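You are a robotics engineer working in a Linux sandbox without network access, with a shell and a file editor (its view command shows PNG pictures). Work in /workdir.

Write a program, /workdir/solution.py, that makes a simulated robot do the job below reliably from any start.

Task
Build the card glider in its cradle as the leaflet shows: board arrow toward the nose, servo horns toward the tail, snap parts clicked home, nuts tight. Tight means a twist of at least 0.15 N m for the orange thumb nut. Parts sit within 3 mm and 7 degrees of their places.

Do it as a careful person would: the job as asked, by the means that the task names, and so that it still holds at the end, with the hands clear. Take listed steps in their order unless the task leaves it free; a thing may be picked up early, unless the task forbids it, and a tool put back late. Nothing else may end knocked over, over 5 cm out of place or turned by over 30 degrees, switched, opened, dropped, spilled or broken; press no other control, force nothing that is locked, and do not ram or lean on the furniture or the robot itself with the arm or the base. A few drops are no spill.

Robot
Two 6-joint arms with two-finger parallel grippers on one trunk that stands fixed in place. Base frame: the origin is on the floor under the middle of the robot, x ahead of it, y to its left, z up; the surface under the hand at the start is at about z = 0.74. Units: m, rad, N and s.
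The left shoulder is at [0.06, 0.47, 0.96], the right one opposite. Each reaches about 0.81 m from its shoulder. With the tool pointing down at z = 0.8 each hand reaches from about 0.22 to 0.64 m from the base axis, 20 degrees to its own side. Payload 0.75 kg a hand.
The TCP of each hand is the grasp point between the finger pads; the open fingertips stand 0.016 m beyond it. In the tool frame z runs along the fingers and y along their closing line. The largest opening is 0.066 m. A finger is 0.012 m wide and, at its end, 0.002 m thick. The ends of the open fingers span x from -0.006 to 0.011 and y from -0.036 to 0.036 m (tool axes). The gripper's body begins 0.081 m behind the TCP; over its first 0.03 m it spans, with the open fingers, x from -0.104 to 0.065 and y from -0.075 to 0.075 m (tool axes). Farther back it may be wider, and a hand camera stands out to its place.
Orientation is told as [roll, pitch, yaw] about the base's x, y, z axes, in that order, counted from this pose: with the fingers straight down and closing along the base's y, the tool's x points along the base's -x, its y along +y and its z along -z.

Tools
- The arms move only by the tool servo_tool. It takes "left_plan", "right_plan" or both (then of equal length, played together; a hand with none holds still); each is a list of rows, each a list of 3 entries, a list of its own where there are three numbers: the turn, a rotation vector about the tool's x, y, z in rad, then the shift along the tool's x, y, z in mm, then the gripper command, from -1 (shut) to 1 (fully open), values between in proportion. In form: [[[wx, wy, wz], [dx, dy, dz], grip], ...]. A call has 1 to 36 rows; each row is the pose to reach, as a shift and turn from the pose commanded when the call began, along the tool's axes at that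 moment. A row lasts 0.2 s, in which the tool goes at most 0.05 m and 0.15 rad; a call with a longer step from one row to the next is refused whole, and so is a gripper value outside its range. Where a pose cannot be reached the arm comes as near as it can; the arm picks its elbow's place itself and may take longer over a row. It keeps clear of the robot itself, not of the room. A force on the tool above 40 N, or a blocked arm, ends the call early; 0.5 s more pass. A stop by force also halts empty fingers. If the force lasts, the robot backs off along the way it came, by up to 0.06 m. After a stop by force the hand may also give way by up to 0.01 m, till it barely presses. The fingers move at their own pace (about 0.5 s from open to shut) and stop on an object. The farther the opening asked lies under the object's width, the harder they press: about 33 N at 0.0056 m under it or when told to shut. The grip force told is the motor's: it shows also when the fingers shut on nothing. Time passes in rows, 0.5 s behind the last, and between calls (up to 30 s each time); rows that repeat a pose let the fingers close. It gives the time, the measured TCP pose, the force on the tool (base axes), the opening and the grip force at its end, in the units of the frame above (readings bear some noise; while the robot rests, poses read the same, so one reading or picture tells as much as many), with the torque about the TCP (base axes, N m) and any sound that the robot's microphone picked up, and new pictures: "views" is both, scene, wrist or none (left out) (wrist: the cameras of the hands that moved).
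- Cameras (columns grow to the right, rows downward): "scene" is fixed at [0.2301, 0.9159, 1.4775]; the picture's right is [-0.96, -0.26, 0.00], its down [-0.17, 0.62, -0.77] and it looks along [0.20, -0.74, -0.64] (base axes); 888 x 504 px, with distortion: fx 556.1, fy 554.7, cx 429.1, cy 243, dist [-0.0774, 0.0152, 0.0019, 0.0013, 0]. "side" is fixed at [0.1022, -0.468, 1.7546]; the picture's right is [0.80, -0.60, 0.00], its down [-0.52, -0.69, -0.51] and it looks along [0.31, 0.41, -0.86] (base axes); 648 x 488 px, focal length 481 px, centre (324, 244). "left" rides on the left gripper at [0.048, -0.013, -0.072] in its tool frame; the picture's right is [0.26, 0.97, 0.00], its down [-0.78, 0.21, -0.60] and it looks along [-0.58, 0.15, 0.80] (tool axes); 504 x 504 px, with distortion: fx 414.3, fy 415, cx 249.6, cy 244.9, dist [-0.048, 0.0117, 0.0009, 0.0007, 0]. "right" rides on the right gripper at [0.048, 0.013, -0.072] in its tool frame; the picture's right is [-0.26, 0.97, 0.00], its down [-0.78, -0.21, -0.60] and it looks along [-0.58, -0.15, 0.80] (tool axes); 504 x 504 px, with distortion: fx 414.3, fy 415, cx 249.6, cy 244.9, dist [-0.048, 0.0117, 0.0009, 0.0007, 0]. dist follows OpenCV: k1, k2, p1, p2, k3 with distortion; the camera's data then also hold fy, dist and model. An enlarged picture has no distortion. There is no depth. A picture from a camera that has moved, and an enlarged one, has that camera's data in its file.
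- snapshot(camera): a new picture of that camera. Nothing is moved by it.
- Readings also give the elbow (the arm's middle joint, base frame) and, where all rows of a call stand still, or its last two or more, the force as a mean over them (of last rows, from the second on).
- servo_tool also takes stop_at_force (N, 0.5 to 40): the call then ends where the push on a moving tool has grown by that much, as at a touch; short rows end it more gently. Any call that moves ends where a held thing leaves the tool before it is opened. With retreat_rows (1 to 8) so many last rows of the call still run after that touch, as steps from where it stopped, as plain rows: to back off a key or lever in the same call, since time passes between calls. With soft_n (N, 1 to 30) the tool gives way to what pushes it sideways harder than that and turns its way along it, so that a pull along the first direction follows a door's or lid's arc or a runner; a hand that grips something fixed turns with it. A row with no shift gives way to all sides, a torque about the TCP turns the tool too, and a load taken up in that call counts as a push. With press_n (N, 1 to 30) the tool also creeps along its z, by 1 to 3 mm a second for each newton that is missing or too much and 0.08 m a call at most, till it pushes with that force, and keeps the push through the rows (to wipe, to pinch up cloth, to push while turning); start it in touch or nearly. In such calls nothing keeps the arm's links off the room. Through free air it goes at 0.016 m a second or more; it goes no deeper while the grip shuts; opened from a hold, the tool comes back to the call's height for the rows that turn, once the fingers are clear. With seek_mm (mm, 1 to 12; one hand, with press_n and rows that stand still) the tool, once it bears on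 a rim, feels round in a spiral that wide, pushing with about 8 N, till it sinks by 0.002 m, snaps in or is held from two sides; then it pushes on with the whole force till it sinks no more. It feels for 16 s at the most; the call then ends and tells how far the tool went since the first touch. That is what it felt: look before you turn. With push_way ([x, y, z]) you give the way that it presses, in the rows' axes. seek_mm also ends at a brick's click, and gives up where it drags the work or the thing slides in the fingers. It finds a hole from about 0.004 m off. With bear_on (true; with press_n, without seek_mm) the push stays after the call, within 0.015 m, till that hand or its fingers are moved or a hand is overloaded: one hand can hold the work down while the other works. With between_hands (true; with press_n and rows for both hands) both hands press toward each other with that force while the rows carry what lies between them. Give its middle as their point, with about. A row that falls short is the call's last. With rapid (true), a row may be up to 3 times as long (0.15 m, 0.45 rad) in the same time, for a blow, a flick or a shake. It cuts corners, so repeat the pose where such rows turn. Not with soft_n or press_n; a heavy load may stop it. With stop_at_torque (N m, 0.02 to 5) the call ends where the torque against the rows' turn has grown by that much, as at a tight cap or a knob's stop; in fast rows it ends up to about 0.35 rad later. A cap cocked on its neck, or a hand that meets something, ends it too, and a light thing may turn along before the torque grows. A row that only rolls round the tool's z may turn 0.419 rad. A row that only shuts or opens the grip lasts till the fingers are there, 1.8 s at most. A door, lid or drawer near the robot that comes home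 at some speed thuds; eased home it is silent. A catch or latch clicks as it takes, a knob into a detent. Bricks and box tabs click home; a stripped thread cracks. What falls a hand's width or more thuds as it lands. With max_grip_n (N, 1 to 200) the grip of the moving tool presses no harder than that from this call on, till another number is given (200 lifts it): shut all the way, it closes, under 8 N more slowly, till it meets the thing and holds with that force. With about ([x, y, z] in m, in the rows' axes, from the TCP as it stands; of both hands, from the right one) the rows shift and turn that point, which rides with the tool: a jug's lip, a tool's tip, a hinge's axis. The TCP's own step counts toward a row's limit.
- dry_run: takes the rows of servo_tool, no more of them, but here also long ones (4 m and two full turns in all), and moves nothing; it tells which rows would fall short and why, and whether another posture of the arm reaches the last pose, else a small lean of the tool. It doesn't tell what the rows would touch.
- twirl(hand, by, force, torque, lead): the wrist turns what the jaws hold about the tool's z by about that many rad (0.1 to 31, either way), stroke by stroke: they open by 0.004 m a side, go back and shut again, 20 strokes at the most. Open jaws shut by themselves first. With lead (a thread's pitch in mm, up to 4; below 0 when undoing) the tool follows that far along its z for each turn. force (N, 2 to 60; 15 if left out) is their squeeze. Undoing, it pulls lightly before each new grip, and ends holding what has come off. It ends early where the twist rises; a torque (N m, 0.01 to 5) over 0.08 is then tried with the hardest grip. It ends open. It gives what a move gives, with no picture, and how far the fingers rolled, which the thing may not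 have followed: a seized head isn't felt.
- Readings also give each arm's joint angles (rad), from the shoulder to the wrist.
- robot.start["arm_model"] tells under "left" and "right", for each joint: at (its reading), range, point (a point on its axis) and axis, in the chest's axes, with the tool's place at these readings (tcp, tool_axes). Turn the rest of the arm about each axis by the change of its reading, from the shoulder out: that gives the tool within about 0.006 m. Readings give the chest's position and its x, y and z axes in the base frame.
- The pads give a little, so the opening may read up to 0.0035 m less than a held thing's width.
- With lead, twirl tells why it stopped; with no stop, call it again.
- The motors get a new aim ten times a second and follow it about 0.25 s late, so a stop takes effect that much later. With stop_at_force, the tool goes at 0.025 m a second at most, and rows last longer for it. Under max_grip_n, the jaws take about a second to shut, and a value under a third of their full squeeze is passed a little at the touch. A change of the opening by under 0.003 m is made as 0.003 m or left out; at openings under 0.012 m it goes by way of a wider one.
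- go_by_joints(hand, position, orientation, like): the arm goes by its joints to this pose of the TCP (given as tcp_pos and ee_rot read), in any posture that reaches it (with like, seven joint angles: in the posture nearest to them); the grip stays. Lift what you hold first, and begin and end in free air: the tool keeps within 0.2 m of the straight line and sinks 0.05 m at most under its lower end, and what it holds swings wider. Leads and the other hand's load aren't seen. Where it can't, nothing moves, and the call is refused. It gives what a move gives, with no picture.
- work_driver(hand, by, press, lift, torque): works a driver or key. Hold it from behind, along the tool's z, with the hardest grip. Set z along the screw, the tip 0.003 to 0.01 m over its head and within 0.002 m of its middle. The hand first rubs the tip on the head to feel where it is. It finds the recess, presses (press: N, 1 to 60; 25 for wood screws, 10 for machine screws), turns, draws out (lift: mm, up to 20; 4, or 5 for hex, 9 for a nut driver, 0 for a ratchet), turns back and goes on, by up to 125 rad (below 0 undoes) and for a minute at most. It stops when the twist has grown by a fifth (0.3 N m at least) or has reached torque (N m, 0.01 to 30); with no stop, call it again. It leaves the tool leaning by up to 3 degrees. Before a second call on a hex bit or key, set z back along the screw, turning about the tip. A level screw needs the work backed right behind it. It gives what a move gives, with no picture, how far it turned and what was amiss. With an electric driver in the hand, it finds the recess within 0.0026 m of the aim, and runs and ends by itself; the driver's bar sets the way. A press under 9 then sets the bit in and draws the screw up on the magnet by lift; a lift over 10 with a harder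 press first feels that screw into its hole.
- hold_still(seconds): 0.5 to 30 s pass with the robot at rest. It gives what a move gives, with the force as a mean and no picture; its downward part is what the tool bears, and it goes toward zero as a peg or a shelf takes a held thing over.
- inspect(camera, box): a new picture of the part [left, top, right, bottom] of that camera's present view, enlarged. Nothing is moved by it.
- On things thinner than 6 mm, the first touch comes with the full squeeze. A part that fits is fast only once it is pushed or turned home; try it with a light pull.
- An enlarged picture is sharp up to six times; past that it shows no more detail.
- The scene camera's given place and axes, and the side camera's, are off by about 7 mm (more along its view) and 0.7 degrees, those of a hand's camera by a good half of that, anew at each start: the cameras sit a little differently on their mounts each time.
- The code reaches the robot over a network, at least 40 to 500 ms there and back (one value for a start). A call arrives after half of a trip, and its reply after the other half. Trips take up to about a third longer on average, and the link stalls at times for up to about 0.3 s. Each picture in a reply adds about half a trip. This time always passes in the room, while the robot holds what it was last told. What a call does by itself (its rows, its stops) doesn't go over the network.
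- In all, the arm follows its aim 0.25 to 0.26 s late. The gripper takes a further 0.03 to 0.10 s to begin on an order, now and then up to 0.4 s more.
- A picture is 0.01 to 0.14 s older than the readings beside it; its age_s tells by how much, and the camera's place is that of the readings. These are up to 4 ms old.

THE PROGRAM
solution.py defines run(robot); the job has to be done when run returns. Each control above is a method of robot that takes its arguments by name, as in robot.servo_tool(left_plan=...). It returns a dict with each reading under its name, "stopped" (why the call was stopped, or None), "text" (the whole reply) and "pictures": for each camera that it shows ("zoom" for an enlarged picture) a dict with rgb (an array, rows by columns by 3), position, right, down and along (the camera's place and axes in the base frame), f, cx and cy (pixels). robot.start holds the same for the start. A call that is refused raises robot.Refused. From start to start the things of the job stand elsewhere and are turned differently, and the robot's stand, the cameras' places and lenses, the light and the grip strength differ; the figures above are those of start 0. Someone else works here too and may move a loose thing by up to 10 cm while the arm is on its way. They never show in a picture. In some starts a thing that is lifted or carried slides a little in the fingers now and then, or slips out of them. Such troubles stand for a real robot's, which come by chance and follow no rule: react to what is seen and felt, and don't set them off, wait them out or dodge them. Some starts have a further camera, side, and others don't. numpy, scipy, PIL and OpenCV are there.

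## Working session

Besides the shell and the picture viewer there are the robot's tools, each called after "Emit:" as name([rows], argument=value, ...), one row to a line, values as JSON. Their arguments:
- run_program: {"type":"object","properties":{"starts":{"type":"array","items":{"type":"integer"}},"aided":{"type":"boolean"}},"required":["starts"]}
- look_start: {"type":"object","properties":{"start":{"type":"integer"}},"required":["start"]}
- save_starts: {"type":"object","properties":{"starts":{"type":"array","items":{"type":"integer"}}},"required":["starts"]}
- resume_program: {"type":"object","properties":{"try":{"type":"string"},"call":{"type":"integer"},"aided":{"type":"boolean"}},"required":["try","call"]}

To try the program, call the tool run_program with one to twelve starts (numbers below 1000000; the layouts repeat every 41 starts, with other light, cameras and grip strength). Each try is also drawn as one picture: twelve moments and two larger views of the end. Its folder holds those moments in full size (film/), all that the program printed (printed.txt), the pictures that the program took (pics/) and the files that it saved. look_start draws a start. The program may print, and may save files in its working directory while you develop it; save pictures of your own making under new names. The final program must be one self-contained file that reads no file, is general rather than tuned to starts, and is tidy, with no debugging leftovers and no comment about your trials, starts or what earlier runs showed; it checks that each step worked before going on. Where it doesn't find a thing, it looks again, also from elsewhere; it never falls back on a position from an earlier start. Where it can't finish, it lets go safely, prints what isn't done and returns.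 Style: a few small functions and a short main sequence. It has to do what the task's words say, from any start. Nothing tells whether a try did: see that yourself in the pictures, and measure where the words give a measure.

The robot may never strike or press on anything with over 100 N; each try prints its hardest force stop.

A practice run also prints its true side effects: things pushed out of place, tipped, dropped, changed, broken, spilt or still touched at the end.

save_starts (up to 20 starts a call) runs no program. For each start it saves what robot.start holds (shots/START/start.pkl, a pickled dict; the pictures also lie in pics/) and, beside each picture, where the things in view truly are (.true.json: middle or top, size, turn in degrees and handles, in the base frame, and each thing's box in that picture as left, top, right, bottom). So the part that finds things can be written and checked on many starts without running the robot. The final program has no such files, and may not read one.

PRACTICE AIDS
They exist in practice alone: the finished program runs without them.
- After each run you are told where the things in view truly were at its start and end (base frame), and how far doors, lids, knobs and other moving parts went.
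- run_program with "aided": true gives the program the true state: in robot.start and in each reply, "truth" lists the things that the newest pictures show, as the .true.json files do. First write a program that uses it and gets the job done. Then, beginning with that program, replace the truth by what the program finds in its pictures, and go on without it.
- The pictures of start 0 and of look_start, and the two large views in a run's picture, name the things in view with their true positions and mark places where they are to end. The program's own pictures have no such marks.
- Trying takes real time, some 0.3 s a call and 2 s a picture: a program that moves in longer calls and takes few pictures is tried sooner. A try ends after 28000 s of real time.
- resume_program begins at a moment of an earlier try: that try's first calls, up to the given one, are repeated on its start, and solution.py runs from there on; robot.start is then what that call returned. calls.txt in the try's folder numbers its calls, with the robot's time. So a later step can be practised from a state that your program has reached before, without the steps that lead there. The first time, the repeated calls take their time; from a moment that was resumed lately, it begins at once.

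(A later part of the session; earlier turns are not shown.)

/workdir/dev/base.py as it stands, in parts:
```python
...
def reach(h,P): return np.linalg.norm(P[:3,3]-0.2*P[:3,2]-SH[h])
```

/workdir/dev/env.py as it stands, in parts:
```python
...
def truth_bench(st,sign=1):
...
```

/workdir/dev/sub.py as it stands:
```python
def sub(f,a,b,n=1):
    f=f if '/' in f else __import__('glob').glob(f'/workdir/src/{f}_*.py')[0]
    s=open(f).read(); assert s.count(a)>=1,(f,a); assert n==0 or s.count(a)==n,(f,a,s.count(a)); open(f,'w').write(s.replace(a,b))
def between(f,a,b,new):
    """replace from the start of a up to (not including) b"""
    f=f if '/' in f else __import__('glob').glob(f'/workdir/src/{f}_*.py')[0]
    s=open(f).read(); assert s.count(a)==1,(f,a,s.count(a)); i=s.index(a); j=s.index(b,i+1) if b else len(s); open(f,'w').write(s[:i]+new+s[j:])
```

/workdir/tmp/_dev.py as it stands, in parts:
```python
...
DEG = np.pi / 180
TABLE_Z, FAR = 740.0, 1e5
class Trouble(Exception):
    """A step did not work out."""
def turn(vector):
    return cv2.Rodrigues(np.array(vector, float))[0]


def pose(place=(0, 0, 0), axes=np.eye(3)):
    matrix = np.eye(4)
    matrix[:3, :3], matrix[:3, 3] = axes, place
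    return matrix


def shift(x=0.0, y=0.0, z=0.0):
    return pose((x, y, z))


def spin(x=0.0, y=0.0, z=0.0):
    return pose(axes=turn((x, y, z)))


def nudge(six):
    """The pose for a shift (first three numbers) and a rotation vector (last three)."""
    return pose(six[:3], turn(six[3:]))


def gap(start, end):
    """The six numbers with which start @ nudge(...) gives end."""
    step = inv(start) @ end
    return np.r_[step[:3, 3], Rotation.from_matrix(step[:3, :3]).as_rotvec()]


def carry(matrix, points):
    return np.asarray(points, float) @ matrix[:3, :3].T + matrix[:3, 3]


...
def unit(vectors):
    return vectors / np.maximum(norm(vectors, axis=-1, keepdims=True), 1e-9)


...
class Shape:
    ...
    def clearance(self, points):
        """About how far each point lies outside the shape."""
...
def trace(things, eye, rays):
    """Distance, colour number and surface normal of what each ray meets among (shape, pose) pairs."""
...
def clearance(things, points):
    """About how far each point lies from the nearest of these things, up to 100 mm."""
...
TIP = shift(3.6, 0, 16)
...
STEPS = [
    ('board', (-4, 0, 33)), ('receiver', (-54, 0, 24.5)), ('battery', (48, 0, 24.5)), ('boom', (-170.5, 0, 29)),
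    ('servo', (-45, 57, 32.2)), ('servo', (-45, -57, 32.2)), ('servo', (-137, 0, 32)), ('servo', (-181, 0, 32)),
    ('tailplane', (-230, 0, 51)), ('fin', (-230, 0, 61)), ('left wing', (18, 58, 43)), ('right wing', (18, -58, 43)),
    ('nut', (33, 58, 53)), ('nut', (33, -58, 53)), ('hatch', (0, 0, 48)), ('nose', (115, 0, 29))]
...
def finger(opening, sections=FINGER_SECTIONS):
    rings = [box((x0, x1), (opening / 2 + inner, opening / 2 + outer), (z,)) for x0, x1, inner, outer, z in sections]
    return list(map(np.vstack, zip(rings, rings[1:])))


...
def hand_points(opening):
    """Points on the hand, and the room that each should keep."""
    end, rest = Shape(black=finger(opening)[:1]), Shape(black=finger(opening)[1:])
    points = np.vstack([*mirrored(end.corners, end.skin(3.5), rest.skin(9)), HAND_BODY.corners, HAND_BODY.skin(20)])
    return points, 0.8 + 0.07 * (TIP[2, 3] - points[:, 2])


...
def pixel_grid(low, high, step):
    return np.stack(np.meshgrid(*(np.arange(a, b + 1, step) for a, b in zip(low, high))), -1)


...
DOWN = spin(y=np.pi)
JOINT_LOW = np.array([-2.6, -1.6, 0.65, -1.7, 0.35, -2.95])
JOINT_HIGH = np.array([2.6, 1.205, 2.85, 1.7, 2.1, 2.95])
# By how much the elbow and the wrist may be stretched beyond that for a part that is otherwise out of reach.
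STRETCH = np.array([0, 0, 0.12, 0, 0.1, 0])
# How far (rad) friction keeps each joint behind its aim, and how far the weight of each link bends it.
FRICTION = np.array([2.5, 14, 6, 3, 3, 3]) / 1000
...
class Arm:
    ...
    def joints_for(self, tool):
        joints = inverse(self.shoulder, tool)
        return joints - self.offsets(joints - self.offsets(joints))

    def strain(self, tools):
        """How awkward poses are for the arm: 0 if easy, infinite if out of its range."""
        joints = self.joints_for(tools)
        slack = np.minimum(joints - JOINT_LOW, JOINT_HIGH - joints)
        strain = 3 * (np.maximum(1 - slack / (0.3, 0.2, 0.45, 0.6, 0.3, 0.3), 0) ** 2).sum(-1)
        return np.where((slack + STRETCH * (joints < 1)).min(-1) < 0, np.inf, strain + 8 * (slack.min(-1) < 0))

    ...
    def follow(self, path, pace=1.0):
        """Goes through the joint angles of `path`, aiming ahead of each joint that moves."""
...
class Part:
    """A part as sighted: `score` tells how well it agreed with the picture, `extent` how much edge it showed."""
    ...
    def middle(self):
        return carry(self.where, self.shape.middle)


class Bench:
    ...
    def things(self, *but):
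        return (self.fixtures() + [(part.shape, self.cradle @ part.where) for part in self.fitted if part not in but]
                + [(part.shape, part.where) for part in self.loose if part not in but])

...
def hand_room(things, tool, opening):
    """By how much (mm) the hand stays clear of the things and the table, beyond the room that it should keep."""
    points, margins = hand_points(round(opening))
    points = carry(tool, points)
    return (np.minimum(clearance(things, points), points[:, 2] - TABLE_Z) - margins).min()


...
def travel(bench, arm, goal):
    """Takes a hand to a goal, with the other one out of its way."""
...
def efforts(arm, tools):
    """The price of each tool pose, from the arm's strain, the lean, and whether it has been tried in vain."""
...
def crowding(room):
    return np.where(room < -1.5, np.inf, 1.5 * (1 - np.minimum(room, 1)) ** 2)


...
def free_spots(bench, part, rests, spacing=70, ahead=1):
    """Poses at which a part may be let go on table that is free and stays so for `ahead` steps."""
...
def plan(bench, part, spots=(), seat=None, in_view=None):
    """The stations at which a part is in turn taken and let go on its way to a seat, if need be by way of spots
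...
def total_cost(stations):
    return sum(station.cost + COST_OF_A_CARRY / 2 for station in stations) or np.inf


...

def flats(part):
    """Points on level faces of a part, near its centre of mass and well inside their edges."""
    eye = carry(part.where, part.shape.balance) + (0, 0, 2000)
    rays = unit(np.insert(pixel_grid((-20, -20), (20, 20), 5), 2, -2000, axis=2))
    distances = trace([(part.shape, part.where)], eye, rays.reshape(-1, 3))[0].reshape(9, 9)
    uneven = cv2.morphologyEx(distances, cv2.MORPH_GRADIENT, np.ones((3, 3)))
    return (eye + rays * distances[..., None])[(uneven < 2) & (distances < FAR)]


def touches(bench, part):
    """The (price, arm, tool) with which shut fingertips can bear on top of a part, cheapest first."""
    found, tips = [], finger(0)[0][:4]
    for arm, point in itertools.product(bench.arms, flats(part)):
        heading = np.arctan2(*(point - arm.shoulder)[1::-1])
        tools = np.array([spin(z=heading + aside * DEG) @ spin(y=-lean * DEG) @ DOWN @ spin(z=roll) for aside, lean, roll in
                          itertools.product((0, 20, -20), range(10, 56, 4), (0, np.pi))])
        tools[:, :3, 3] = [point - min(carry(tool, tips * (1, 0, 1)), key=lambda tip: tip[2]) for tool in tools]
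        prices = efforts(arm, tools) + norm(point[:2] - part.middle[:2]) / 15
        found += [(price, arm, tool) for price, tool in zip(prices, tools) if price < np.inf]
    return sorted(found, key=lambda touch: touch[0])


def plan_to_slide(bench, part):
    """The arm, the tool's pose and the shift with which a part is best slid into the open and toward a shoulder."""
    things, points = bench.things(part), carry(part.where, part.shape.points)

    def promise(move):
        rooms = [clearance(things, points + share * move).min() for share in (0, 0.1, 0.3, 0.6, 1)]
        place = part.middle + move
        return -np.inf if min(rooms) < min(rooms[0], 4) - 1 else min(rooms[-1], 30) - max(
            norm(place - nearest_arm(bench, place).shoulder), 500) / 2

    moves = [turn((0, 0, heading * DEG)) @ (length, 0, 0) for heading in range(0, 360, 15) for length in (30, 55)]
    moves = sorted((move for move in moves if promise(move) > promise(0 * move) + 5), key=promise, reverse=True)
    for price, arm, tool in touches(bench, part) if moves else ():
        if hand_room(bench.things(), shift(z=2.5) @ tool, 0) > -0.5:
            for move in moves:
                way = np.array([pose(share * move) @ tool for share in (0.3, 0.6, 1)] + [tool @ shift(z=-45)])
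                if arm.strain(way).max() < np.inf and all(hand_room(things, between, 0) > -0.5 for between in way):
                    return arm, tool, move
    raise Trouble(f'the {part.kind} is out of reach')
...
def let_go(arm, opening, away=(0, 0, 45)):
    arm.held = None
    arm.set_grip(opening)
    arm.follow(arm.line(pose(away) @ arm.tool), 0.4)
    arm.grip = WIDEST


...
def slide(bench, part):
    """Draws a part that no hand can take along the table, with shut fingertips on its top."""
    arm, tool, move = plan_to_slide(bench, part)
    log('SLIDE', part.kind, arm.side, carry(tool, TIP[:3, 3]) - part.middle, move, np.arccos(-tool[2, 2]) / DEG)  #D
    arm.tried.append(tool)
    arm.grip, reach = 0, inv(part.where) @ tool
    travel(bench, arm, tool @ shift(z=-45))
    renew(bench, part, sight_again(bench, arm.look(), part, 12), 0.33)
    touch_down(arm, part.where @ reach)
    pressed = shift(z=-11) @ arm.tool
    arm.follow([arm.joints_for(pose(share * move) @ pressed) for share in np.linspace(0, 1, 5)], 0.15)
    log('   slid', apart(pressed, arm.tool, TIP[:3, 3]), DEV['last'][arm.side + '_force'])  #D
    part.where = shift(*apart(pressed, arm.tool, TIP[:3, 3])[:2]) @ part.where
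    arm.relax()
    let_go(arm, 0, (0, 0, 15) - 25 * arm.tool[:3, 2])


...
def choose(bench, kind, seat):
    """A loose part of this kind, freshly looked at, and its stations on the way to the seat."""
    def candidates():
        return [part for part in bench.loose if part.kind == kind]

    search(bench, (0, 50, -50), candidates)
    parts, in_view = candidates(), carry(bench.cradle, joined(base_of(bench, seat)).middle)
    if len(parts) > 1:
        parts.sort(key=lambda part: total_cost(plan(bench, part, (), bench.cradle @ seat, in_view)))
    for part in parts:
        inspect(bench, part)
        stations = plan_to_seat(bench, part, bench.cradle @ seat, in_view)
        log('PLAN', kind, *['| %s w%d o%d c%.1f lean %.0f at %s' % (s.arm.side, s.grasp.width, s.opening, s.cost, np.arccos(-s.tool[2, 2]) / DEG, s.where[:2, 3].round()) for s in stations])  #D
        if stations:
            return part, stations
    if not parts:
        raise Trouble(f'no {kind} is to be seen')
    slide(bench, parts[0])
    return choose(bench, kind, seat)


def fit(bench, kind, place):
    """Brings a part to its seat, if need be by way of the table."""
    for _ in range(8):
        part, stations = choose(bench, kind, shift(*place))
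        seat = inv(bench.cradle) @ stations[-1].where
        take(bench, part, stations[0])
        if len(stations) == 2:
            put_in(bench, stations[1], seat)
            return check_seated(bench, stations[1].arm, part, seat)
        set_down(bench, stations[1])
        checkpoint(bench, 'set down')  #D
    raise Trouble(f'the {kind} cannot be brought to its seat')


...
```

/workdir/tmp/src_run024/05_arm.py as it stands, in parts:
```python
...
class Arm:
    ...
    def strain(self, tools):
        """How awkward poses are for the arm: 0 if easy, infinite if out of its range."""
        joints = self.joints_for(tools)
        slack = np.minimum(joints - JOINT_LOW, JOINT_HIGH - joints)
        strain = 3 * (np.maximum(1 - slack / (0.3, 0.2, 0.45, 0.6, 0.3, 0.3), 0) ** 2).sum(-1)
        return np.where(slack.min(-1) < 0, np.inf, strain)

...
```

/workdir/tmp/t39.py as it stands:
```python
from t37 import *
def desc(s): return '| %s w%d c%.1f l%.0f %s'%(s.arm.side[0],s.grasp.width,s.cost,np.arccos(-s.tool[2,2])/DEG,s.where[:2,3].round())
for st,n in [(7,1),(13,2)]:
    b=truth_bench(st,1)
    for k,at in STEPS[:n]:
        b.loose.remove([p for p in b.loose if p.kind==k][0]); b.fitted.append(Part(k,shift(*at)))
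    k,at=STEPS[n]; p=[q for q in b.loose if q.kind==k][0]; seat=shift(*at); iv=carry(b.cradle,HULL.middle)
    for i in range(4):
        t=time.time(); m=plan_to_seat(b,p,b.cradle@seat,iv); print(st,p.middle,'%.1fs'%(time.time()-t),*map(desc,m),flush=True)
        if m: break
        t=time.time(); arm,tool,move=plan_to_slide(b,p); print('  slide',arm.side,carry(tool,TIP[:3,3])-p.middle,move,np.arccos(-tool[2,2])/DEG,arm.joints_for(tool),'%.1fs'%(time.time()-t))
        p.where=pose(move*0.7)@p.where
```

```bash
cd /workdir; cat > tmp/t42.py <<'E'
from t37 import *
b=truth_bench(7,1)
p=[q for q in b.loose if q.kind=='receiver'][0]; arm=b.arms[1]
for point in [(617,21,760),(615,12,760),(622,26,760)]:
  point=np.array(point,float); heading=np.arctan2(*(point - arm.shoulder)[1::-1]); print(norm((point-arm.shoulder)[:2]))
  for lean in (42,46,50,54,58):
    for roll in (0,np.pi):
        t=spin(z=heading) @ spin(y=-lean * DEG) @ DOWN @ spin(z=roll); t=pose(point+(0,0,2.5))@t@inv(TIP)
        pts,mar=hand_points(0); P=carry(t,pts); r=np.minimum(clearance(b.things(p),P),P[:,2]-740)-mar
        print(lean,roll>0,arm.joints_for(t),arm.strain(t),'room %.1f'%r.min(),pts[r.argmin()],P[r.argmin()])
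E
timeout 400 dev/py tmp/t42.py
```

```text
742.5159930937515
42 False [0.72 1.32 0.43 0.   0.66 0.  ] inf room -2.2 [-6.54  9.35 -1.32] [607.78  25.33 782.15]
42 True [ 0.72  1.27  0.54 -0.    0.6  -3.14] inf room -3.5 [-106.  -32.  -98.] [477.52 -59.3  773.88]
46 False [ 0.72  1.23  0.63 -0.    0.47  0.  ] inf room -1.4 [-6.54  9.35 -1.32] [606.76  24.43 781.82]
46 True [0.72 1.21 0.7  0.   0.43 3.14] inf room -3.2 [-106.  -32.  -98.] [477.21 -59.57 762.85]
50 False [ 0.72  1.19  0.76 -0.    0.32  0.  ] 16.03529244951484 room -0.8 [-6.24  7.84  2.15] [608.6   24.04 778.94]
50 True [ 0.72  1.18  0.8  -0.    0.29  3.14] inf room -5.0 [ -88.8  -32.  -110.4] [478.65 -58.3  772.97]
54 False [0.72 1.17 0.85 0.   0.18 0.  ] inf room -3.9 [ 32.  76. -81.] [495.35  15.08 796.54]
54 True [ 0.72  1.16  0.88 -0.    0.15 -3.14] inf room -8.2 [-106.  -32.  -98.] [478.33 -58.58 740.84]
58 False [0.72 1.16 0.92 0.   0.05 0.  ] inf room -3.3 [ 32.  57. -81.] [506.31  -0.59 789.82]
58 True [ 0.72  1.16  0.94  0.    0.03 -3.14] inf room -18.8 [-106.  -32.  -98.] [479.75 -57.33 729.96]
735.0843489015393
42 False [0.72 1.24 0.59 0.   0.58 0.  ] inf room 5.7 [-8.65 10.85 -4.78] [604.26  17.05 786.14]
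42 True [0.72 1.21 0.67 0.   0.53 3.14] inf room 4.5 [-106.  -32.  -98.] [474.93 -67.26 773.88]
46 False [ 0.72  1.18  0.73  0.    0.42 -0.  ] 6.169933022356968 room 5.8 [ 68.  26. -60.] [522.9  -33.55 768.97]
46 True [0.72 1.17 0.79 0.   0.38 3.14] inf room 0.9 [-88.8 -32.  -98. ] [483.64 -59.7  775.22]
50 False [ 0.72  1.15  0.84  0.    0.28 -0.  ] 15.312100326528778 room 2.5 [ 32.  76. -81.] [495.28   8.69 803.09]
50 True [0.72 1.14 0.88 0.   0.24 3.14] inf room 0.5 [-88.8 -32.  -98. ] [483.24 -60.05 765.  ]
54 False [ 0.72  1.14  0.92  0.    0.14 -0.  ] inf room -3.8 [ 32.  57. -81.] [505.77  -7.37 796.54]
54 True [ 0.72  1.13  0.95  0.    0.12 -3.14] inf room -7.9 [-106.  -32.  -98.] [475.74 -66.56 740.84]
58 False [ 0.72  1.13  0.98  0.    0.02 -0.  ] inf room -5.4 [ 32.  57. -81.] [504.15  -8.77 789.82]
58 True [ 0.72  1.13  1.01  3.14  0.01 -0.  ] inf room -18.8 [-106.  -32.  -98.] [477.17 -65.31 729.96]
749.5732119012791
42 False [ 0.72  1.43  0.2  -0.    0.78  0.  ] inf room -3.2 [ 1.53 10.85 -4.78] [605.55  25.96 779.33]
42 True [ 0.72  1.36  0.36 -0.    0.69  3.14] inf room -3.9 [  7.16 -10.85  -4.78] [606.38  26.69 780.33]
46 False [ 0.72  1.3   0.51  0.    0.54 -0.  ] inf room -3.7 [-1.29 10.85 -4.78] [606.16  26.49 780.45]
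46 True [ 0.72  1.26  0.59 -0.    0.48  3.14] inf room -3.1 [  7.16 -10.85  -4.78] [605.47  25.88 779.5 ]
50 False [ 0.72  1.24  0.67 -0.    0.37  0.  ] inf room -3.3 [-4.11 10.85 -4.78] [606.6   26.88 781.76]
50 True [0.72 1.22 0.72 0.   0.33 3.14] inf room -5.0 [-88.8 -32.  -98. ] [490.82 -47.1  765.  ]
54 False [ 0.72  1.21  0.77  0.    0.22 -0.  ] inf room -4.1 [ 32.  76. -81.] [500.36  20.01 796.54]
54 True [0.72 1.2  0.81 0.   0.19 3.14] inf room -9.6 [-106.  -32.  -98.] [483.38 -53.66 740.84]
58 False [ 0.72  1.19  0.85  0.    0.09 -0.  ] inf room -7.5 [  45.   45. -112.] [494.39 -26.61 795.22]
58 True [0.72 1.19 0.88 0.   0.06 3.14] inf room -18.8 [-106.  -32.  -98.] [484.79 -52.41 729.96]
```

```bash
cd /workdir; dev/py - <<'E'
from sub import *
sub('05','''# By how much the elbow and the wrist may be stretched beyond that for a part that is otherwise out of reach.
STRETCH = np.array([0, 0, 0.12, 0, 0.1, 0])
''','')
sub('05',"np.where((slack + STRETCH * (joints < 1)).min(-1) < 0, np.inf, strain + 8 * (slack.min(-1) < 0))","np.where(slack.min(-1) < 0, np.inf, strain)")
sub('05',"-1.7, 0.35, -2.95]","-1.7, 0.29, -2.95]")
sub('05',"(0.3, 0.2, 0.45, 0.6, 0.3, 0.3)","(0.3, 0.2, 0.45, 0.6, 0.38, 0.3)")
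between('08',"def flats",None,'''def flats(part):
    """Points on level faces of a part, near its centre of mass and well inside their edges."""
    eye = carry(part.where, part.shape.balance) + (0, 0, 2000)
    rays = unit(np.insert(pixel_grid((-20, -20), (20, 20), 4), 2, -2000, axis=2))
    distances = trace([(part.shape, part.where)], eye, rays.reshape(-1, 3))[0].reshape(rays.shape[:2])
    uneven = cv2.morphologyEx(distances, cv2.MORPH_GRADIENT, np.ones((3, 3)))
    return (eye + rays * distances[..., None])[(uneven < 2) & (distances < FAR)]


def touches(bench, part):
    """For points on top of a part, the easiest (price, point, arm, tool) that sets shut fingertips there."""
    things, tips = bench.things(), finger(0)[0][:4] * (1, 0, 1)
    for arm, point in itertools.product(bench.arms, flats(part)):
        heading = np.arctan2(*(point - arm.shoulder)[1::-1])
        tools = np.array([spin(z=heading + aside * DEG) @ spin(y=-lean * DEG) @ DOWN @ spin(z=roll) for aside, lean, roll in
                          itertools.product((0, 10, -10, 25, -25), range(10, 56, 2), (0, np.pi))])
        tools[:, :3, 3] = [point - min(carry(tool, tips), key=lambda tip: tip[2]) for tool in tools]
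        prices = efforts(arm, tools)
        prices, tool = min(((prices[i] + crowding(hand_room(things, shift(z=2.5) @ tools[i], 0)), tools[i])
                            for i in np.argsort(prices)[:6]), key=lambda entry: entry[0])
        yield prices + norm(point[:2] - part.middle[:2]) / 10, point, arm, tool


def slides(bench, part):
    """The (price, arm, tool, shift) with which fingertips on top of a part may draw it along the table."""
    things, points = bench.things(part), carry(part.where, part.shape.points)
    usable = sorted((touch for touch in touches(bench, part) if touch[0] < np.inf), key=lambda touch: touch[0])
    for heading, length in itertools.product(range(0, 360, 20), (22, 50)):
        way = turn((0, 0, heading * DEG))[:, 0]
        rooms = [clearance(things, points + share * length * way).min() for share in (0, 0.1, 0.3, 0.6, 1)]
        for price, point, arm, tool in usable if min(rooms) > min(rooms[0], 4) - 1 else ():
            bearing, end = point + (0.6 * way - (0, 0, 0.5)) * (point[2] - TABLE_Z), pose(length * way) @ tool
            if (clearance([(part.shape, part.where)], bearing[None])[0] < 0 and arm.strain(end) < np.inf
                    and hand_room(things, end, 0) > -1):
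                yield price, arm, tool, length * way
                break


def plan_to_slide(bench, part):
    """The slide after which a part is easiest to take, or at least nearest to a shoulder."""
    here, spots = part.where, free_spots(bench, part, [], 200)

    def outlook(slide):
        part.where = pose(slide[3]) @ here
        cost = min(total_cost(plan(bench, part, spots)), 40) + min(norm(part.middle - arm.shoulder) for arm in bench.arms) / 20
        part.where = here
        return slide[0] + cost

    best = min(slides(bench, part), key=outlook, default=None)
    if best is None:
        raise Trouble(f'the {part.kind} is out of reach')
    return best[1:]


''')
sub('09',"travel(bench, arm, tool @ shift(z=-45))","travel(bench, arm, shift(z=30) @ tool)")
sub('09',"let_go(arm, 0, (0, 0, 15) - 25 * arm.tool[:3, 2])","let_go(arm, 0, (0, 0, 35))")
sub('11','''    slide(bench, parts[0])
    return choose(bench, kind, seat)
''','''    return parts[0], []
''')
sub('11','''        seat = inv(bench.cradle) @ stations[-1].where
''','''        if not stations:
            slide(bench, part)
            continue
        seat = inv(bench.cradle) @ stations[-1].where
''')
sub('11','"""A loose part of this kind, freshly looked at, and its stations on the way to the seat."""','"""A loose part of this kind, freshly looked at, and its stations on the way to the seat, if it has any."""')
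E
timeout 500 dev/py tmp/t39.py
```

```text
7 [622.  26. 750.] 5.8sTraceback (most recent call last):
  File "/workdir/tmp/t39.py", line 11, in <module>
    t=time.time(); arm,tool,move=plan_to_slide(b,p); print('  slide',arm.side,carry(tool,TIP[:3,3])-p.middle,move,np.arccos(-tool[2,2])/DEG,arm.joints_for(tool),'%.1fs'%(time.time()-t))
                                 ~~~~~~~~~~~~~^^^^^
  File "/workdir/tmp/_dev.py", line 1436, in plan_to_slide
    raise Trouble(f'the {part.kind} is out of reach')
env.Trouble: the receiver is out of reach
```

```bash
cd /workdir; cat > tmp/t40.py <<'E'
from t37 import *
for st,n in [(7,1)]:
    b=truth_bench(st,1)
    for k,at in STEPS[:n]:
        b.loose.remove([p for p in b.loose if p.kind==k][0]); b.fitted.append(Part(k,shift(*at)))
    k,at=STEPS[n]; p=[q for q in b.loose if q.kind==k][0]
    for pr,pt,a,t in touches(b,p): print(a.side,pr,pt-p.middle,a.joints_for(t),hand_room(b.things(),shift(z=2.5)@t,0),norm((pt-a.shoulder)[:2]))
E
timeout 400 dev/py tmp/t40.py
```

```text
left inf [-7.96 -7.96 10.  ] [-0.64  1.13  0.83 -0.32  0.48 -2.7 ] -10.209759970718117 715.0021788515434
left inf [-3.98 -7.96 10.  ] [-0.64  1.13  0.85 -0.37  0.43 -2.65] -10.495033066234072 718.0906923026911
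left inf [ 0.   -7.96 10.  ] [-0.63  1.14  0.82 -0.36  0.45 -2.66] -11.137739379495798 721.1879447346837
left inf [-3.98 -3.98 10.  ] [-0.63  1.11  0.88 -0.38  0.42 -2.63] -10.084830741780053 715.5923247433919
left inf [ 0.   -3.98 10.  ] [-0.63  1.13  0.85 -0.37  0.44 -2.65] -11.19742896534477 718.7003440172623
left inf [-3.98  0.   10.  ] [-0.63  1.12  0.85 -0.32  0.47 -2.69] -10.262468458028337 713.1074187954582
left inf [ 0.  0. 10.] [-0.62  1.12  0.87 -0.38  0.42 -2.64] -11.04158917380721 716.2262212457737
left inf [ 3.98  0.   10.  ] [-0.62  1.13  0.84 -0.36  0.44 -2.65] -11.621212309697903 719.3535235949387
left inf [ 0.    3.98 10.  ] [-0.62  1.12  0.84 -0.32  0.48 -2.69] -10.58340070157729 713.7657165758551
left inf [ 3.98  3.98 10.  ] [-0.62  1.12  0.86 -0.37  0.43 -2.64] -11.98872762577178 716.9037523039601
left inf [ 0.    7.96 10.  ] [-0.62  1.11  0.87 -0.33  0.46 -2.68] -10.21594376560509 711.3189713255671
left inf [ 3.98  7.96 10.  ] [-0.61  1.12  0.84 -0.32  0.48 -2.69] -11.243504893331178 714.467753559331
left inf [ 7.96  7.96 10.  ] [-0.61  1.12  0.86 -0.37  0.43 -2.64] -9.80699450289667 717.6247943278895
right 9.28305924883605 [-7.96 -7.96 10.  ] [0.67 1.19 0.78 0.51 0.35 2.51] 1.6999999980100255 738.3379164952394
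right 9.79226088697558 [-3.98 -7.96 10.  ] [0.67 1.19 0.79 0.61 0.31 2.42] 1.4794833578719988 741.3292153583554
right inf [ 0.   -7.96 10.  ] [0.72 1.35 0.2  0.   1.42 0.  ] 1.2077979950516742 744.3297755717649
right inf [-3.98 -3.98 10.  ] [ 0.72  1.35  0.2   0.    1.42 -0.  ] -2.2941450379021475 743.9554804003332
right inf [ 0.   -3.98 10.  ] [ 0.72  1.35  0.2  -0.    1.42  0.  ] -1.2319738099864068 746.9454906996691
right inf [-3.98  0.   10.  ] [0.73 1.35 0.2  0.   1.42 0.  ] -2.8179539537737597 746.5937253561143
right inf [ 0.  0. 10.] [ 0.72  1.35  0.2   0.    1.42 -0.  ] -1.2441164078748486 749.5732119012791
right inf [ 3.98  0.   10.  ] [ 0.72  1.35  0.2   0.    1.42 -0.  ] 1.4195410240914974 752.5619522062312
right inf [ 0.    3.98 10.  ] [ 0.73  1.35  0.2   0.    1.42 -0.  ] -1.2559688270084095 752.2128133533791
right inf [ 3.98  3.98 10.  ] [0.72 1.35 0.2  0.   1.42 0.  ] 1.4103844213734895 755.1911072579308
right inf [ 0.    7.96 10.  ] [0.73 1.35 0.2  0.   1.42 0.  ] -1.2675357002763619 754.8641704277572
right inf [ 3.98  7.96 10.  ] [0.73 1.35 0.2  0.   1.42 0.  ] 1.4015102848190075 757.8320445217661
right inf [ 7.96  7.96 10.  ] [ 0.72  1.35  0.2   0.    1.42 -0.  ] 1.6999999980100255 760.8091628405043
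```

```bash
cd /workdir; dev/py - <<'E'
from sub import *
between('08',"def slides",None,'''def slides(bench, part):
    """The (price, shift, arm, first and last tool pose) with which fingertips on a part may draw it along the table."""
    things, points = bench.things(part), carry(part.where, part.shape.points)
    usable = sorted((touch for touch in touches(bench, part) if touch[0] < np.inf), key=lambda touch: touch[0])
    for heading, length in itertools.product(range(0, 360, 20), (22, 50)):
        way = turn((0, 0, heading * DEG))[:, 0]
        rooms = [clearance(things, points + share * length * way).min() for share in (0, 0.1, 0.3, 0.6, 1)]
        for price, point, arm, tool in usable if min(rooms) > min(rooms[0], 4) - 1 else ():
            bearing = point + (0.6 * way - (0, 0, 0.5)) * (point[2] - TABLE_Z)
            end = min((pose(point + length * way) @ spin(*share * np.cross(tool[:3, 2], (0, 0, -1))) @ pose(-point) @ tool
                       for share in (0, 0.05, 0.1, 0.2)), key=arm.strain)
            if (clearance([(part.shape, part.where)], bearing[None])[0] < 0 and arm.strain(end) < np.inf
                    and hand_room(things, end, 0) > -1):
                yield price, length * way, arm, tool, end
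                break


def plan_to_slide(bench, part):
    """The slide after which a part is easiest to take, or at least nearest to a shoulder."""
    here, spots = part.where, free_spots(bench, part, [], 200)

    def outlook(slide):
        part.where = pose(slide[1]) @ here
        cost = min(total_cost(plan(bench, part, spots)), 40) + min(norm(part.middle - arm.shoulder) for arm in bench.arms) / 20
        part.where = here
        return slide[0] + cost

    best = min(slides(bench, part), key=outlook, default=None)
    if best is None:
        raise Trouble(f'the {part.kind} is out of reach')
    return best[1:]


''')
sub('09',"arm, tool, move = plan_to_slide","move, arm, tool, end = plan_to_slide")
sub('09',"arm.follow([arm.joints_for(pose(share * move) @ pressed) for share in np.linspace(0, 1, 5)], 0.15)","arm.follow([arm.joints_for(pressed @ nudge(share * gap(tool, end))) for share in np.linspace(0, 1, 5)], 0.15)")
E
sed -i 's/arm,tool,move=plan_to_slide/move,arm,tool,end=plan_to_slide/' tmp/t39.py; timeout 500 dev/py tmp/t39.py
```

```text
7 [622.  26. 750.] 5.6sTraceback (most recent call last):
  File "/workdir/tmp/t39.py", line 11, in <module>
    t=time.time(); move,arm,tool,end=plan_to_slide(b,p); print('  slide',arm.side,carry(tool,TIP[:3,3])-p.middle,move,np.arccos(-tool[2,2])/DEG,arm.joints_for(tool),'%.1fs'%(time.time()-t))
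                                     ~~~~~~~~~~~~~^^^^^
  File "/workdir/tmp/_dev.py", line 1438, in plan_to_slide
    raise Trouble(f'the {part.kind} is out of reach')
env.Trouble: the receiver is out of reach
```

```bash
cd /workdir; wc -l src/*; cat src/08_plan.py
```

```text
    71 src/01_math.py
   184 src/02_shape.py
   113 src/03_kit.py
   192 src/04_see.py
   243 src/05_arm.py
   233 src/06_bench.py
   119 src/07_move.py
   286 src/08_plan.py
   313 src/09_work.py
    97 src/10_nut.py
   145 src/11_main.py
  1996 total
# ---------------------------------------------------------------- choosing how to take a part

# The middle between the pads, the axis along which they close, the width there, how far the fingertips reach
# beyond the middle, and whether the hold suits fitting.
WING_HOLDS = [((0, 0, 6), 'x', 60, 3.5, True), ((0, 0, 7.5), 'y', 28, 3, False)]
HOLDS = {
    'board': [((0, 0, 6.5), 'x', 40, 3.5, True), *[((0, y, 6.5), 'x', 40, 3.5, False) for y in (17, -17)],
              *[((x, 0, 7), 'y', 48, 3.5, False) for x in (17.5, -17.5)]],
    'receiver': [((0, 0, 13.5), 'x', 20, 5, True), ((0, 0, 13.5), 'y', 34, 5, True),
                 *[((0, y, 15), 'x', 20, 3.5, False) for y in (12, -12)]],
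    'battery': [((0, 0, 14), 'x', 30, 5, True), ((0, 0, 14), 'y', 60, 5, True),
                *[((0, y, 14), 'x', 30, 5, False) for y in (18, -18)]],
    'boom': [((66, 0, 13), 'y', 28, 5, True), *[((x, 0, 13), 'y', 28, 5, False) for x in (20, -35)],
             *[((x, y, 11), 'z', 22, 4.5, False) for x in (5, -25, 45) for y in (9, -9)]],
    'servo': [((2, 0, 25), 'y', 13, 3.5, True), ((2, 0, 15), 'y', 13, 4, False), ((0, 0, 20), 'x', 38, 4, False)],
    'tailplane': [((0, 0, 7.5), 'y', 22, 3, True), ((0, 0, 6), 'x', 44, 3.5, True)],
    'fin': [((0, 0, 8), 'y', 18, 4, True), ((0, 0, 7.5), 'x', 44, 4, True), *[((0, y, 7), 'z', 14, 2.5, False) for y in (6, -6)]],
    'left wing': WING_HOLDS, 'right wing': WING_HOLDS,
    'nut': [((0, 0, 12), 'y', 24, 4, True)],
    'hatch': [((0, 0, 15), 'y', 12, 5, True), ((0, 0, 15), 'x', 44, 5, True)],
    'nose': [((-16, 0, 12), 'y', 56, 5, True), ((0, 0, 8), 'x', 59, 4.5, False)]}
CLOSING = {'x': spin(z=np.pi / 2), 'y': np.eye(4), 'z': spin(x=np.pi / 2)}
STAND_OFF, COST_OF_A_CARRY = 70, 7
# A hand may also come at a part turned or tilted by these angles; the fingers square the part up as they shut.
SKEWS = np.array(list(itertools.product((0, 12, -12, 24, -24), (0, 13, -13)))) * DEG
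SKEW_COSTS = SKEWS.any(1) + ((SKEWS / (0.25, 0.2)) ** 2).sum(1)


class Grasp:
    """A way to hold a part: `tool` is the tool's pose in the part's frame, `skewed` are its poses for the SKEWS."""

    def __init__(self, hold, flip, lean):
        middle, axis, self.width, depth, self.fits = hold
        face = np.pi / 2 * np.round(lean / (91 * DEG))
        hand = spin(y=lean - face) @ spin(z=flip) @ DOWN @ shift(z=depth - 3 * abs(np.sin(2 * lean))) @ inv(TIP)
        self.skewed = shift(*middle) @ CLOSING[axis] @ spin(y=face) @ [spin(z=yaw) @ spin(x=tilt) for yaw, tilt in SKEWS] @ hand
        self.tool, self.spans = self.skewed[0], self.width / np.cos(SKEWS[:, 0]) + abs(np.tan(SKEWS)) @ (22, 10)


@lru_cache(None)
def grasps(kind):
    return list(itertools.starmap(Grasp, itertools.product(HOLDS[kind], (0, np.pi), np.arange(-180, 180, 7.5) * DEG)))


def efforts(arm, tools):
    """The price of each tool pose, from the arm's strain, the lean, and whether it has been tried in vain."""
    prices, lean = np.full(len(tools), np.inf, np.float32), np.arccos(np.clip(-tools[:, 2, 2], -1, 1)) / DEG
    fair = lean < 62
    prices[fair] = arm.strain(tools[fair]) + (lean[fair] / 35) ** 2 + (tools[fair, 2, 1] / 0.6) ** 2
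    for tried in arm.tried:
        prices += 4 * ((norm(tools[:, :3, 3] - tried[:3, 3], axis=1) < 12) & ((tools * tried)[:, :3, :3].sum((1, 2)) > 2.9))
    return prices


def squint(arm, tools, target):
    """The price of having a target off the middle of the hand camera's view."""
    cameras = tools @ arm.mount()
    return 3 * (1 - (unit(target - cameras[:, :3, 3]) * cameras[:, :3, 2]).sum(1))


def crowding(room):
    return np.where(room < -1.5, np.inf, 1.5 * (1 - np.minimum(room, 1)) ** 2)


class Relief:
    """A coarse map of how high things stand on the table, for a first guess at the hand's room."""

    def __init__(self, things):
        heights = np.full((128, 160), TABLE_Z, np.float32)
        for shape, where in things:
            points = carry(where, shape.points)
            np.maximum.at(heights, self.cells(points), points[:, 2])
        self.heights = cv2.dilate(heights, np.ones((3, 3)))

    @staticmethod
    def cells(points):
        return np.clip(points[..., 0] // 10, 0, 127).astype(int), np.clip(points[..., 1] // 10 + 80, 0, 159).astype(int)

    def room(self, tools):
        points = tools[:, :3, :3] @ HAND_BODY.outline[::3].T + tools[:, :3, 3:]
        margins = 0.8 + 0.07 * (TIP[2, 3] - HAND_BODY.corners[:, 2])
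        over_table = (tools[:, 2, :3] @ HAND_BODY.corners.T + tools[:, 2, 3:] - TABLE_Z - margins).min(1)
        return np.minimum(over_table, (points[:, 2] - self.heights[self.cells(points.swapaxes(1, 2))]).min(1) - 8)


class Station:
    """A hand on a part where it takes the part up (with a `skew` number), stands it on the table or seats it."""

    def __init__(self, things, arm, grasp, where, price=0.0, skew=None, seating=False):
        self.things, self.arm, self.grasp, self.where, self.tool = things, arm, grasp, where, where @ grasp.skewed[skew or 0]
        self.above = shift(z=45) @ self.tool if seating else self.tool @ shift(z=-STAND_OFF)
        room, self.opening, needed = -np.inf, WIDEST, 1.0 if skew is None else 2.5
        for side in (needed + 0.6, 4.5, 7) if arm.strain(self.above) < np.inf else ():
            opening = min(grasp.spans[skew or 0] + 2 * side, WIDEST)
            wider = min(self.room(opening), (opening - grasp.spans[skew or 0]) / 2 - needed, 1)
            if wider < max(room, -1.5):
                break
            room, self.opening = wider, opening
        self.cost = price + crowding(room)

    def room(self, opening):
        room = np.inf
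        for share in (0, 0.2, 0.5):
            if room > -1.5:
                room = min(room, hand_room(self.things, pose(share * (self.above - self.tool)[:3, 3]) @ self.tool, opening))
        return room


def best_taking(things, arm, grasp, where, prices):
    """The cheapest station for taking a part up with a grasp, given the prices of its skews."""
    best = None
    for skew in np.argsort(prices):
        if best is None or prices[skew] < best.cost:
            station = Station(things, arm, grasp, where, prices[skew], skew)
            best = station if best is None or station.cost < best.cost else best
    return best


def ways_to_release(kind, rests):
    """The turns at which a part may be let go: upright, at these rests, or tilted toward them so far that it
    just falls upright."""
    turns = [np.eye(4)]
    for rest in rests:
        if rest[2, 2] < 0.7 and SHAPES[kind].poise(rest) < 25:
            axis = unit(np.cross(rest[2, :3], (0, 0, 1))) * DEG
            tipping = np.argmax(np.diff([SHAPES[kind].poise(spin(*angle * axis)) for angle in range(90)]) < 0)
            turns += [rest, spin(*7.5 * axis), spin(*min(tipping - 10, 43) * axis)]
    return turns


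def fallen(shape, where):
    """The pose in which a part comes to lie when it is let go on the table in one of these ways."""
    righting = unit(np.cross(where[:3, 2], (0, 0, 1))) * np.arccos(np.clip(where[2, 2], -1, 1)) * (where[2, 2] > 0.7)
    return lying(shape, carry(where, shape.balance), 0, pose(axes=turn(righting) @ where[:3, :3]))


def free_spots(bench, part, rests, spacing=70, ahead=1):
    """Poses at which a part may be let go on table that is free and stays so for `ahead` steps."""
    things = bench.things(part) + [(shadow(STEPS[:len(bench.fitted) + ahead]), bench.cradle)]
    places = np.array(list(itertools.product(range(250, 620, 20), range(-440, 560, 20), [TABLE_Z + 5])))
    room, chosen, spots = clearance(things, places), [], []
    for place in places[np.argsort(-room, kind='stable')[:(room > 28).sum()]]:
        if all(norm(place - other) > spacing for other in chosen):
            chosen.append(place)
    for rest, yaw in itertools.product(ways_to_release(part.kind, rests), range(0, 180 if part.kind in SYMMETRY else 360, 30)):
        where = lying(part.shape, (0, 0), yaw * DEG, rest)
        points = carry(where, part.shape.outline)[None] + np.array(chosen)[:, None] * (1, 1, 0)
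        room = clearance(things, points.reshape(-1, 3)).reshape(len(chosen), -1)
        room = np.min([room, points[..., 0] - 215, 640 - points[..., 1]], axis=(0, 2))
        spots += [shift(*place[:2]) @ where for place in np.array(chosen)[room > 18]]
    return spots


def present_rest(part):
    rests = [twin for rest in all_rests(part.kind) for twin in twins(part.kind, rest)]
    return max(rests, key=lambda rest: rest[2, :3] @ part.where[2, :3])


def best_route(costs, starts, ends):
    """The cheapest series of (taking, pose, hand) from a start to an end, given costs[taking, pose, hand]."""
    to_go, layers = np.where(ends, 0, np.inf).astype(np.float32), []
    while len(layers) < 4 and COST_OF_A_CARRY * (len(layers) + 1) < min([np.inf] + [total.min() for total, _, _ in layers]):
        leaving = costs[0] + to_go[:, None]
        taking = costs[1] + (leaving.min(0) + COST_OF_A_CARRY)
        to_go = taking.min(1)
        layers.append((to_go[:starts], leaving, taking))
    carries = np.argmin([total.min() for total, _, _ in layers]) + 1
    at, route = layers[carries - 1][0].argmin(), []
    for _, leaving, taking in layers[:carries][::-1] if layers[carries - 1][0][at] < np.inf else ():
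        hand = taking[at].argmin()
        route.append((1, at, hand))
        at = leaving[:, hand].argmin()
        route.append((0, at, hand))
    return route


def plan(bench, part, spots=(), seat=None, in_view=None):
    """The stations at which a part is in turn taken and let go on its way to a seat, if need be by way of spots
    on the table; without a seat, to a spot where it stands upright. Empty if there is no way."""
    things, every = bench.things(part), grasps(part.kind)
    starts, seats = twins(part.kind, part.where), [] if seat is None else twins(part.kind, seat)
    poses = np.array([[*starts, *seats, *spots], [*starts, *seats, *(fallen(part.shape, spot) for spot in spots)]])
    roles = np.repeat(['start', 'seat', 'spot'], [len(starts), len(seats), len(spots)])
    hands, skewed = list(itertools.product(bench.arms, every)), np.array([grasp.skewed for grasp in every])
    distinct, index = np.unique(poses.reshape(-1, 4, 4).round(4), axis=0, return_inverse=True)
    index, relief, known = index.reshape(2, -1), Relief(things), {}
    unfit = np.array([not grasp.fits for _, grasp in hands])
    prices = np.array([np.hstack([efforts(arm, where @ skewed[:, 0]) for arm in bench.arms]) + 0.3 * unfit for where in distinct])
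    by_skew = [np.hstack([efforts(arm, where @ skewed.reshape(-1, 4, 4)) for arm in bench.arms]).reshape(len(hands), -1)
               + SKEW_COSTS + 0.3 * unfit[:, None] for where in starts]
    prices[index[1, roles == 'start']] = np.min(by_skew, 2)
    for i in index[0, roles == 'seat']:
        prices[i] = 2 * prices[i] + np.hstack([squint(arm, distinct[i] @ skewed[:, 0], in_view) for arm in bench.arms])
        prices[i, unfit] = np.inf
    useful = np.flatnonzero((prices < np.inf).sum(0) > 1)
    costs, falls = prices[:, useful], np.float32(5 * norm(poses[0, :, 2, :3] - poses[1, :, 2, :3], axis=1))
    for i in np.unique(index[:, roles == 'spot']):
        possible = costs[i] < np.inf
        costs[i, possible] += crowding(relief.room(distinct[i] @ skewed[useful[possible] % len(every), 0]))
    costs = np.array([costs[index[0]] + falls[:, None], costs[index[1]]])
    costs[0, roles == 'start'], costs[1, roles == 'seat'] = np.inf, np.inf
    while len(useful):
        route = best_route(costs, len(starts), roles == 'seat' if seats else (roles == 'spot') & (poses[1, :, 2, 2] > 0.9))
        if all(key in known for key in route):
            return [known[key] for key in route]
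        for key in set(route) - set(known):
            taking, i, hand = *key[:2], useful[key[2]]
            price = prices[index[taking, i], hand] + (0 if taking else falls[i])
            known[key] = (best_taking(things, *hands[hand], starts[i], by_skew[i][hand]) if roles[i] == 'start' else
                          Station(things, *hands[hand], poses[taking, i], price, 0 if taking else None, roles[i] == 'seat'))
            costs[key] = known[key].cost
    return []


def total_cost(stations):
    return sum(station.cost + COST_OF_A_CARRY / 2 for station in stations) or np.inf


def plan_to_seat(bench, part, seat, in_view):
    """Goes straight to the seat where that is easy, else by way of the table."""
    direct = plan(bench, part, (), seat, in_view)
    if total_cost(direct) < 2 * COST_OF_A_CARRY + 2:
        return direct
    stations = plan(bench, part, free_spots(bench, part, [present_rest(part)]), seat, in_view)
    if stations:
        return stations
    spots = free_spots(bench, part, all_rests(part.kind)) if part.where[2, 2] < 0.8 else free_spots(bench, part, [], 38)
    return plan(bench, part, spots, seat, in_view)


def flats(part):
    """Points on level faces of a part, near its centre of mass and well inside their edges."""
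    eye = carry(part.where, part.shape.balance) + (0, 0, 2000)
    rays = unit(np.insert(pixel_grid((-20, -20), (20, 20), 4), 2, -2000, axis=2))
    distances = trace([(part.shape, part.where)], eye, rays.reshape(-1, 3))[0].reshape(rays.shape[:2])
    uneven = cv2.morphologyEx(distances, cv2.MORPH_GRADIENT, np.ones((3, 3)))
    return (eye + rays * distances[..., None])[(uneven < 2) & (distances < FAR)]


def touches(bench, part):
    """For points on top of a part, the easiest (price, point, arm, tool) that sets shut fingertips there."""
    things, tips = bench.things(), finger(0)[0][:4] * (1, 0, 1)
    for arm, point in itertools.product(bench.arms, flats(part)):
        heading = np.arctan2(*(point - arm.shoulder)[1::-1])
        tools = np.array([spin(z=heading + aside * DEG) @ spin(y=-lean * DEG) @ DOWN @ spin(z=roll) for aside, lean, roll in
                          itertools.product((0, 10, -10, 25, -25), range(10, 56, 2), (0, np.pi))])
        tools[:, :3, 3] = [point - min(carry(tool, tips), key=lambda tip: tip[2]) for tool in tools]
        prices = efforts(arm, tools)
        prices, tool = min(((prices[i] + crowding(hand_room(things, shift(z=2.5) @ tools[i], 0)), tools[i])
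                            for i in np.argsort(prices)[:6]), key=lambda entry: entry[0])
        yield prices + norm(point[:2] - part.middle[:2]) / 10, point, arm, tool


def slides(bench, part):
    """The (price, shift, arm, first and last tool pose) with which fingertips on a part may draw it along the table."""
    things, points = bench.things(part), carry(part.where, part.shape.points)
    usable = sorted((touch for touch in touches(bench, part) if touch[0] < np.inf), key=lambda touch: touch[0])
    for heading, length in itertools.product(range(0, 360, 20), (22, 50)):
        way = turn((0, 0, heading * DEG))[:, 0]
        rooms = [clearance(things, points + share * length * way).min() for share in (0, 0.1, 0.3, 0.6, 1)]
        for price, point, arm, tool in usable if min(rooms) > min(rooms[0], 4) - 1 else ():
            bearing = point + (0.6 * way - (0, 0, 0.5)) * (point[2] - TABLE_Z)
            end = min((pose(point + length * way) @ spin(*share * np.cross(tool[:3, 2], (0, 0, -1))) @ pose(-point) @ tool
                       for share in (0, 0.05, 0.1, 0.2)), key=arm.strain)
            if (clearance([(part.shape, part.where)], bearing[None])[0] < 0 and arm.strain(end) < np.inf
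                    and hand_room(things, end, 0) > -1):
                yield price, length * way, arm, tool, end
                break


def plan_to_slide(bench, part):
    """The slide after which a part is easiest to take, or at least nearest to a shoulder."""
    here, spots = part.where, free_spots(bench, part, [], 200)

    def outlook(slide):
        part.where = pose(slide[1]) @ here
        cost = min(total_cost(plan(bench, part, spots)), 40) + min(norm(part.middle - arm.shoulder) for arm in bench.arms) / 20
        part.where = here
        return slide[0] + cost

    best = min(slides(bench, part), key=outlook, default=None)
    if best is None:
        raise Trouble(f'the {part.kind} is out of reach')
    return best[1:]
```

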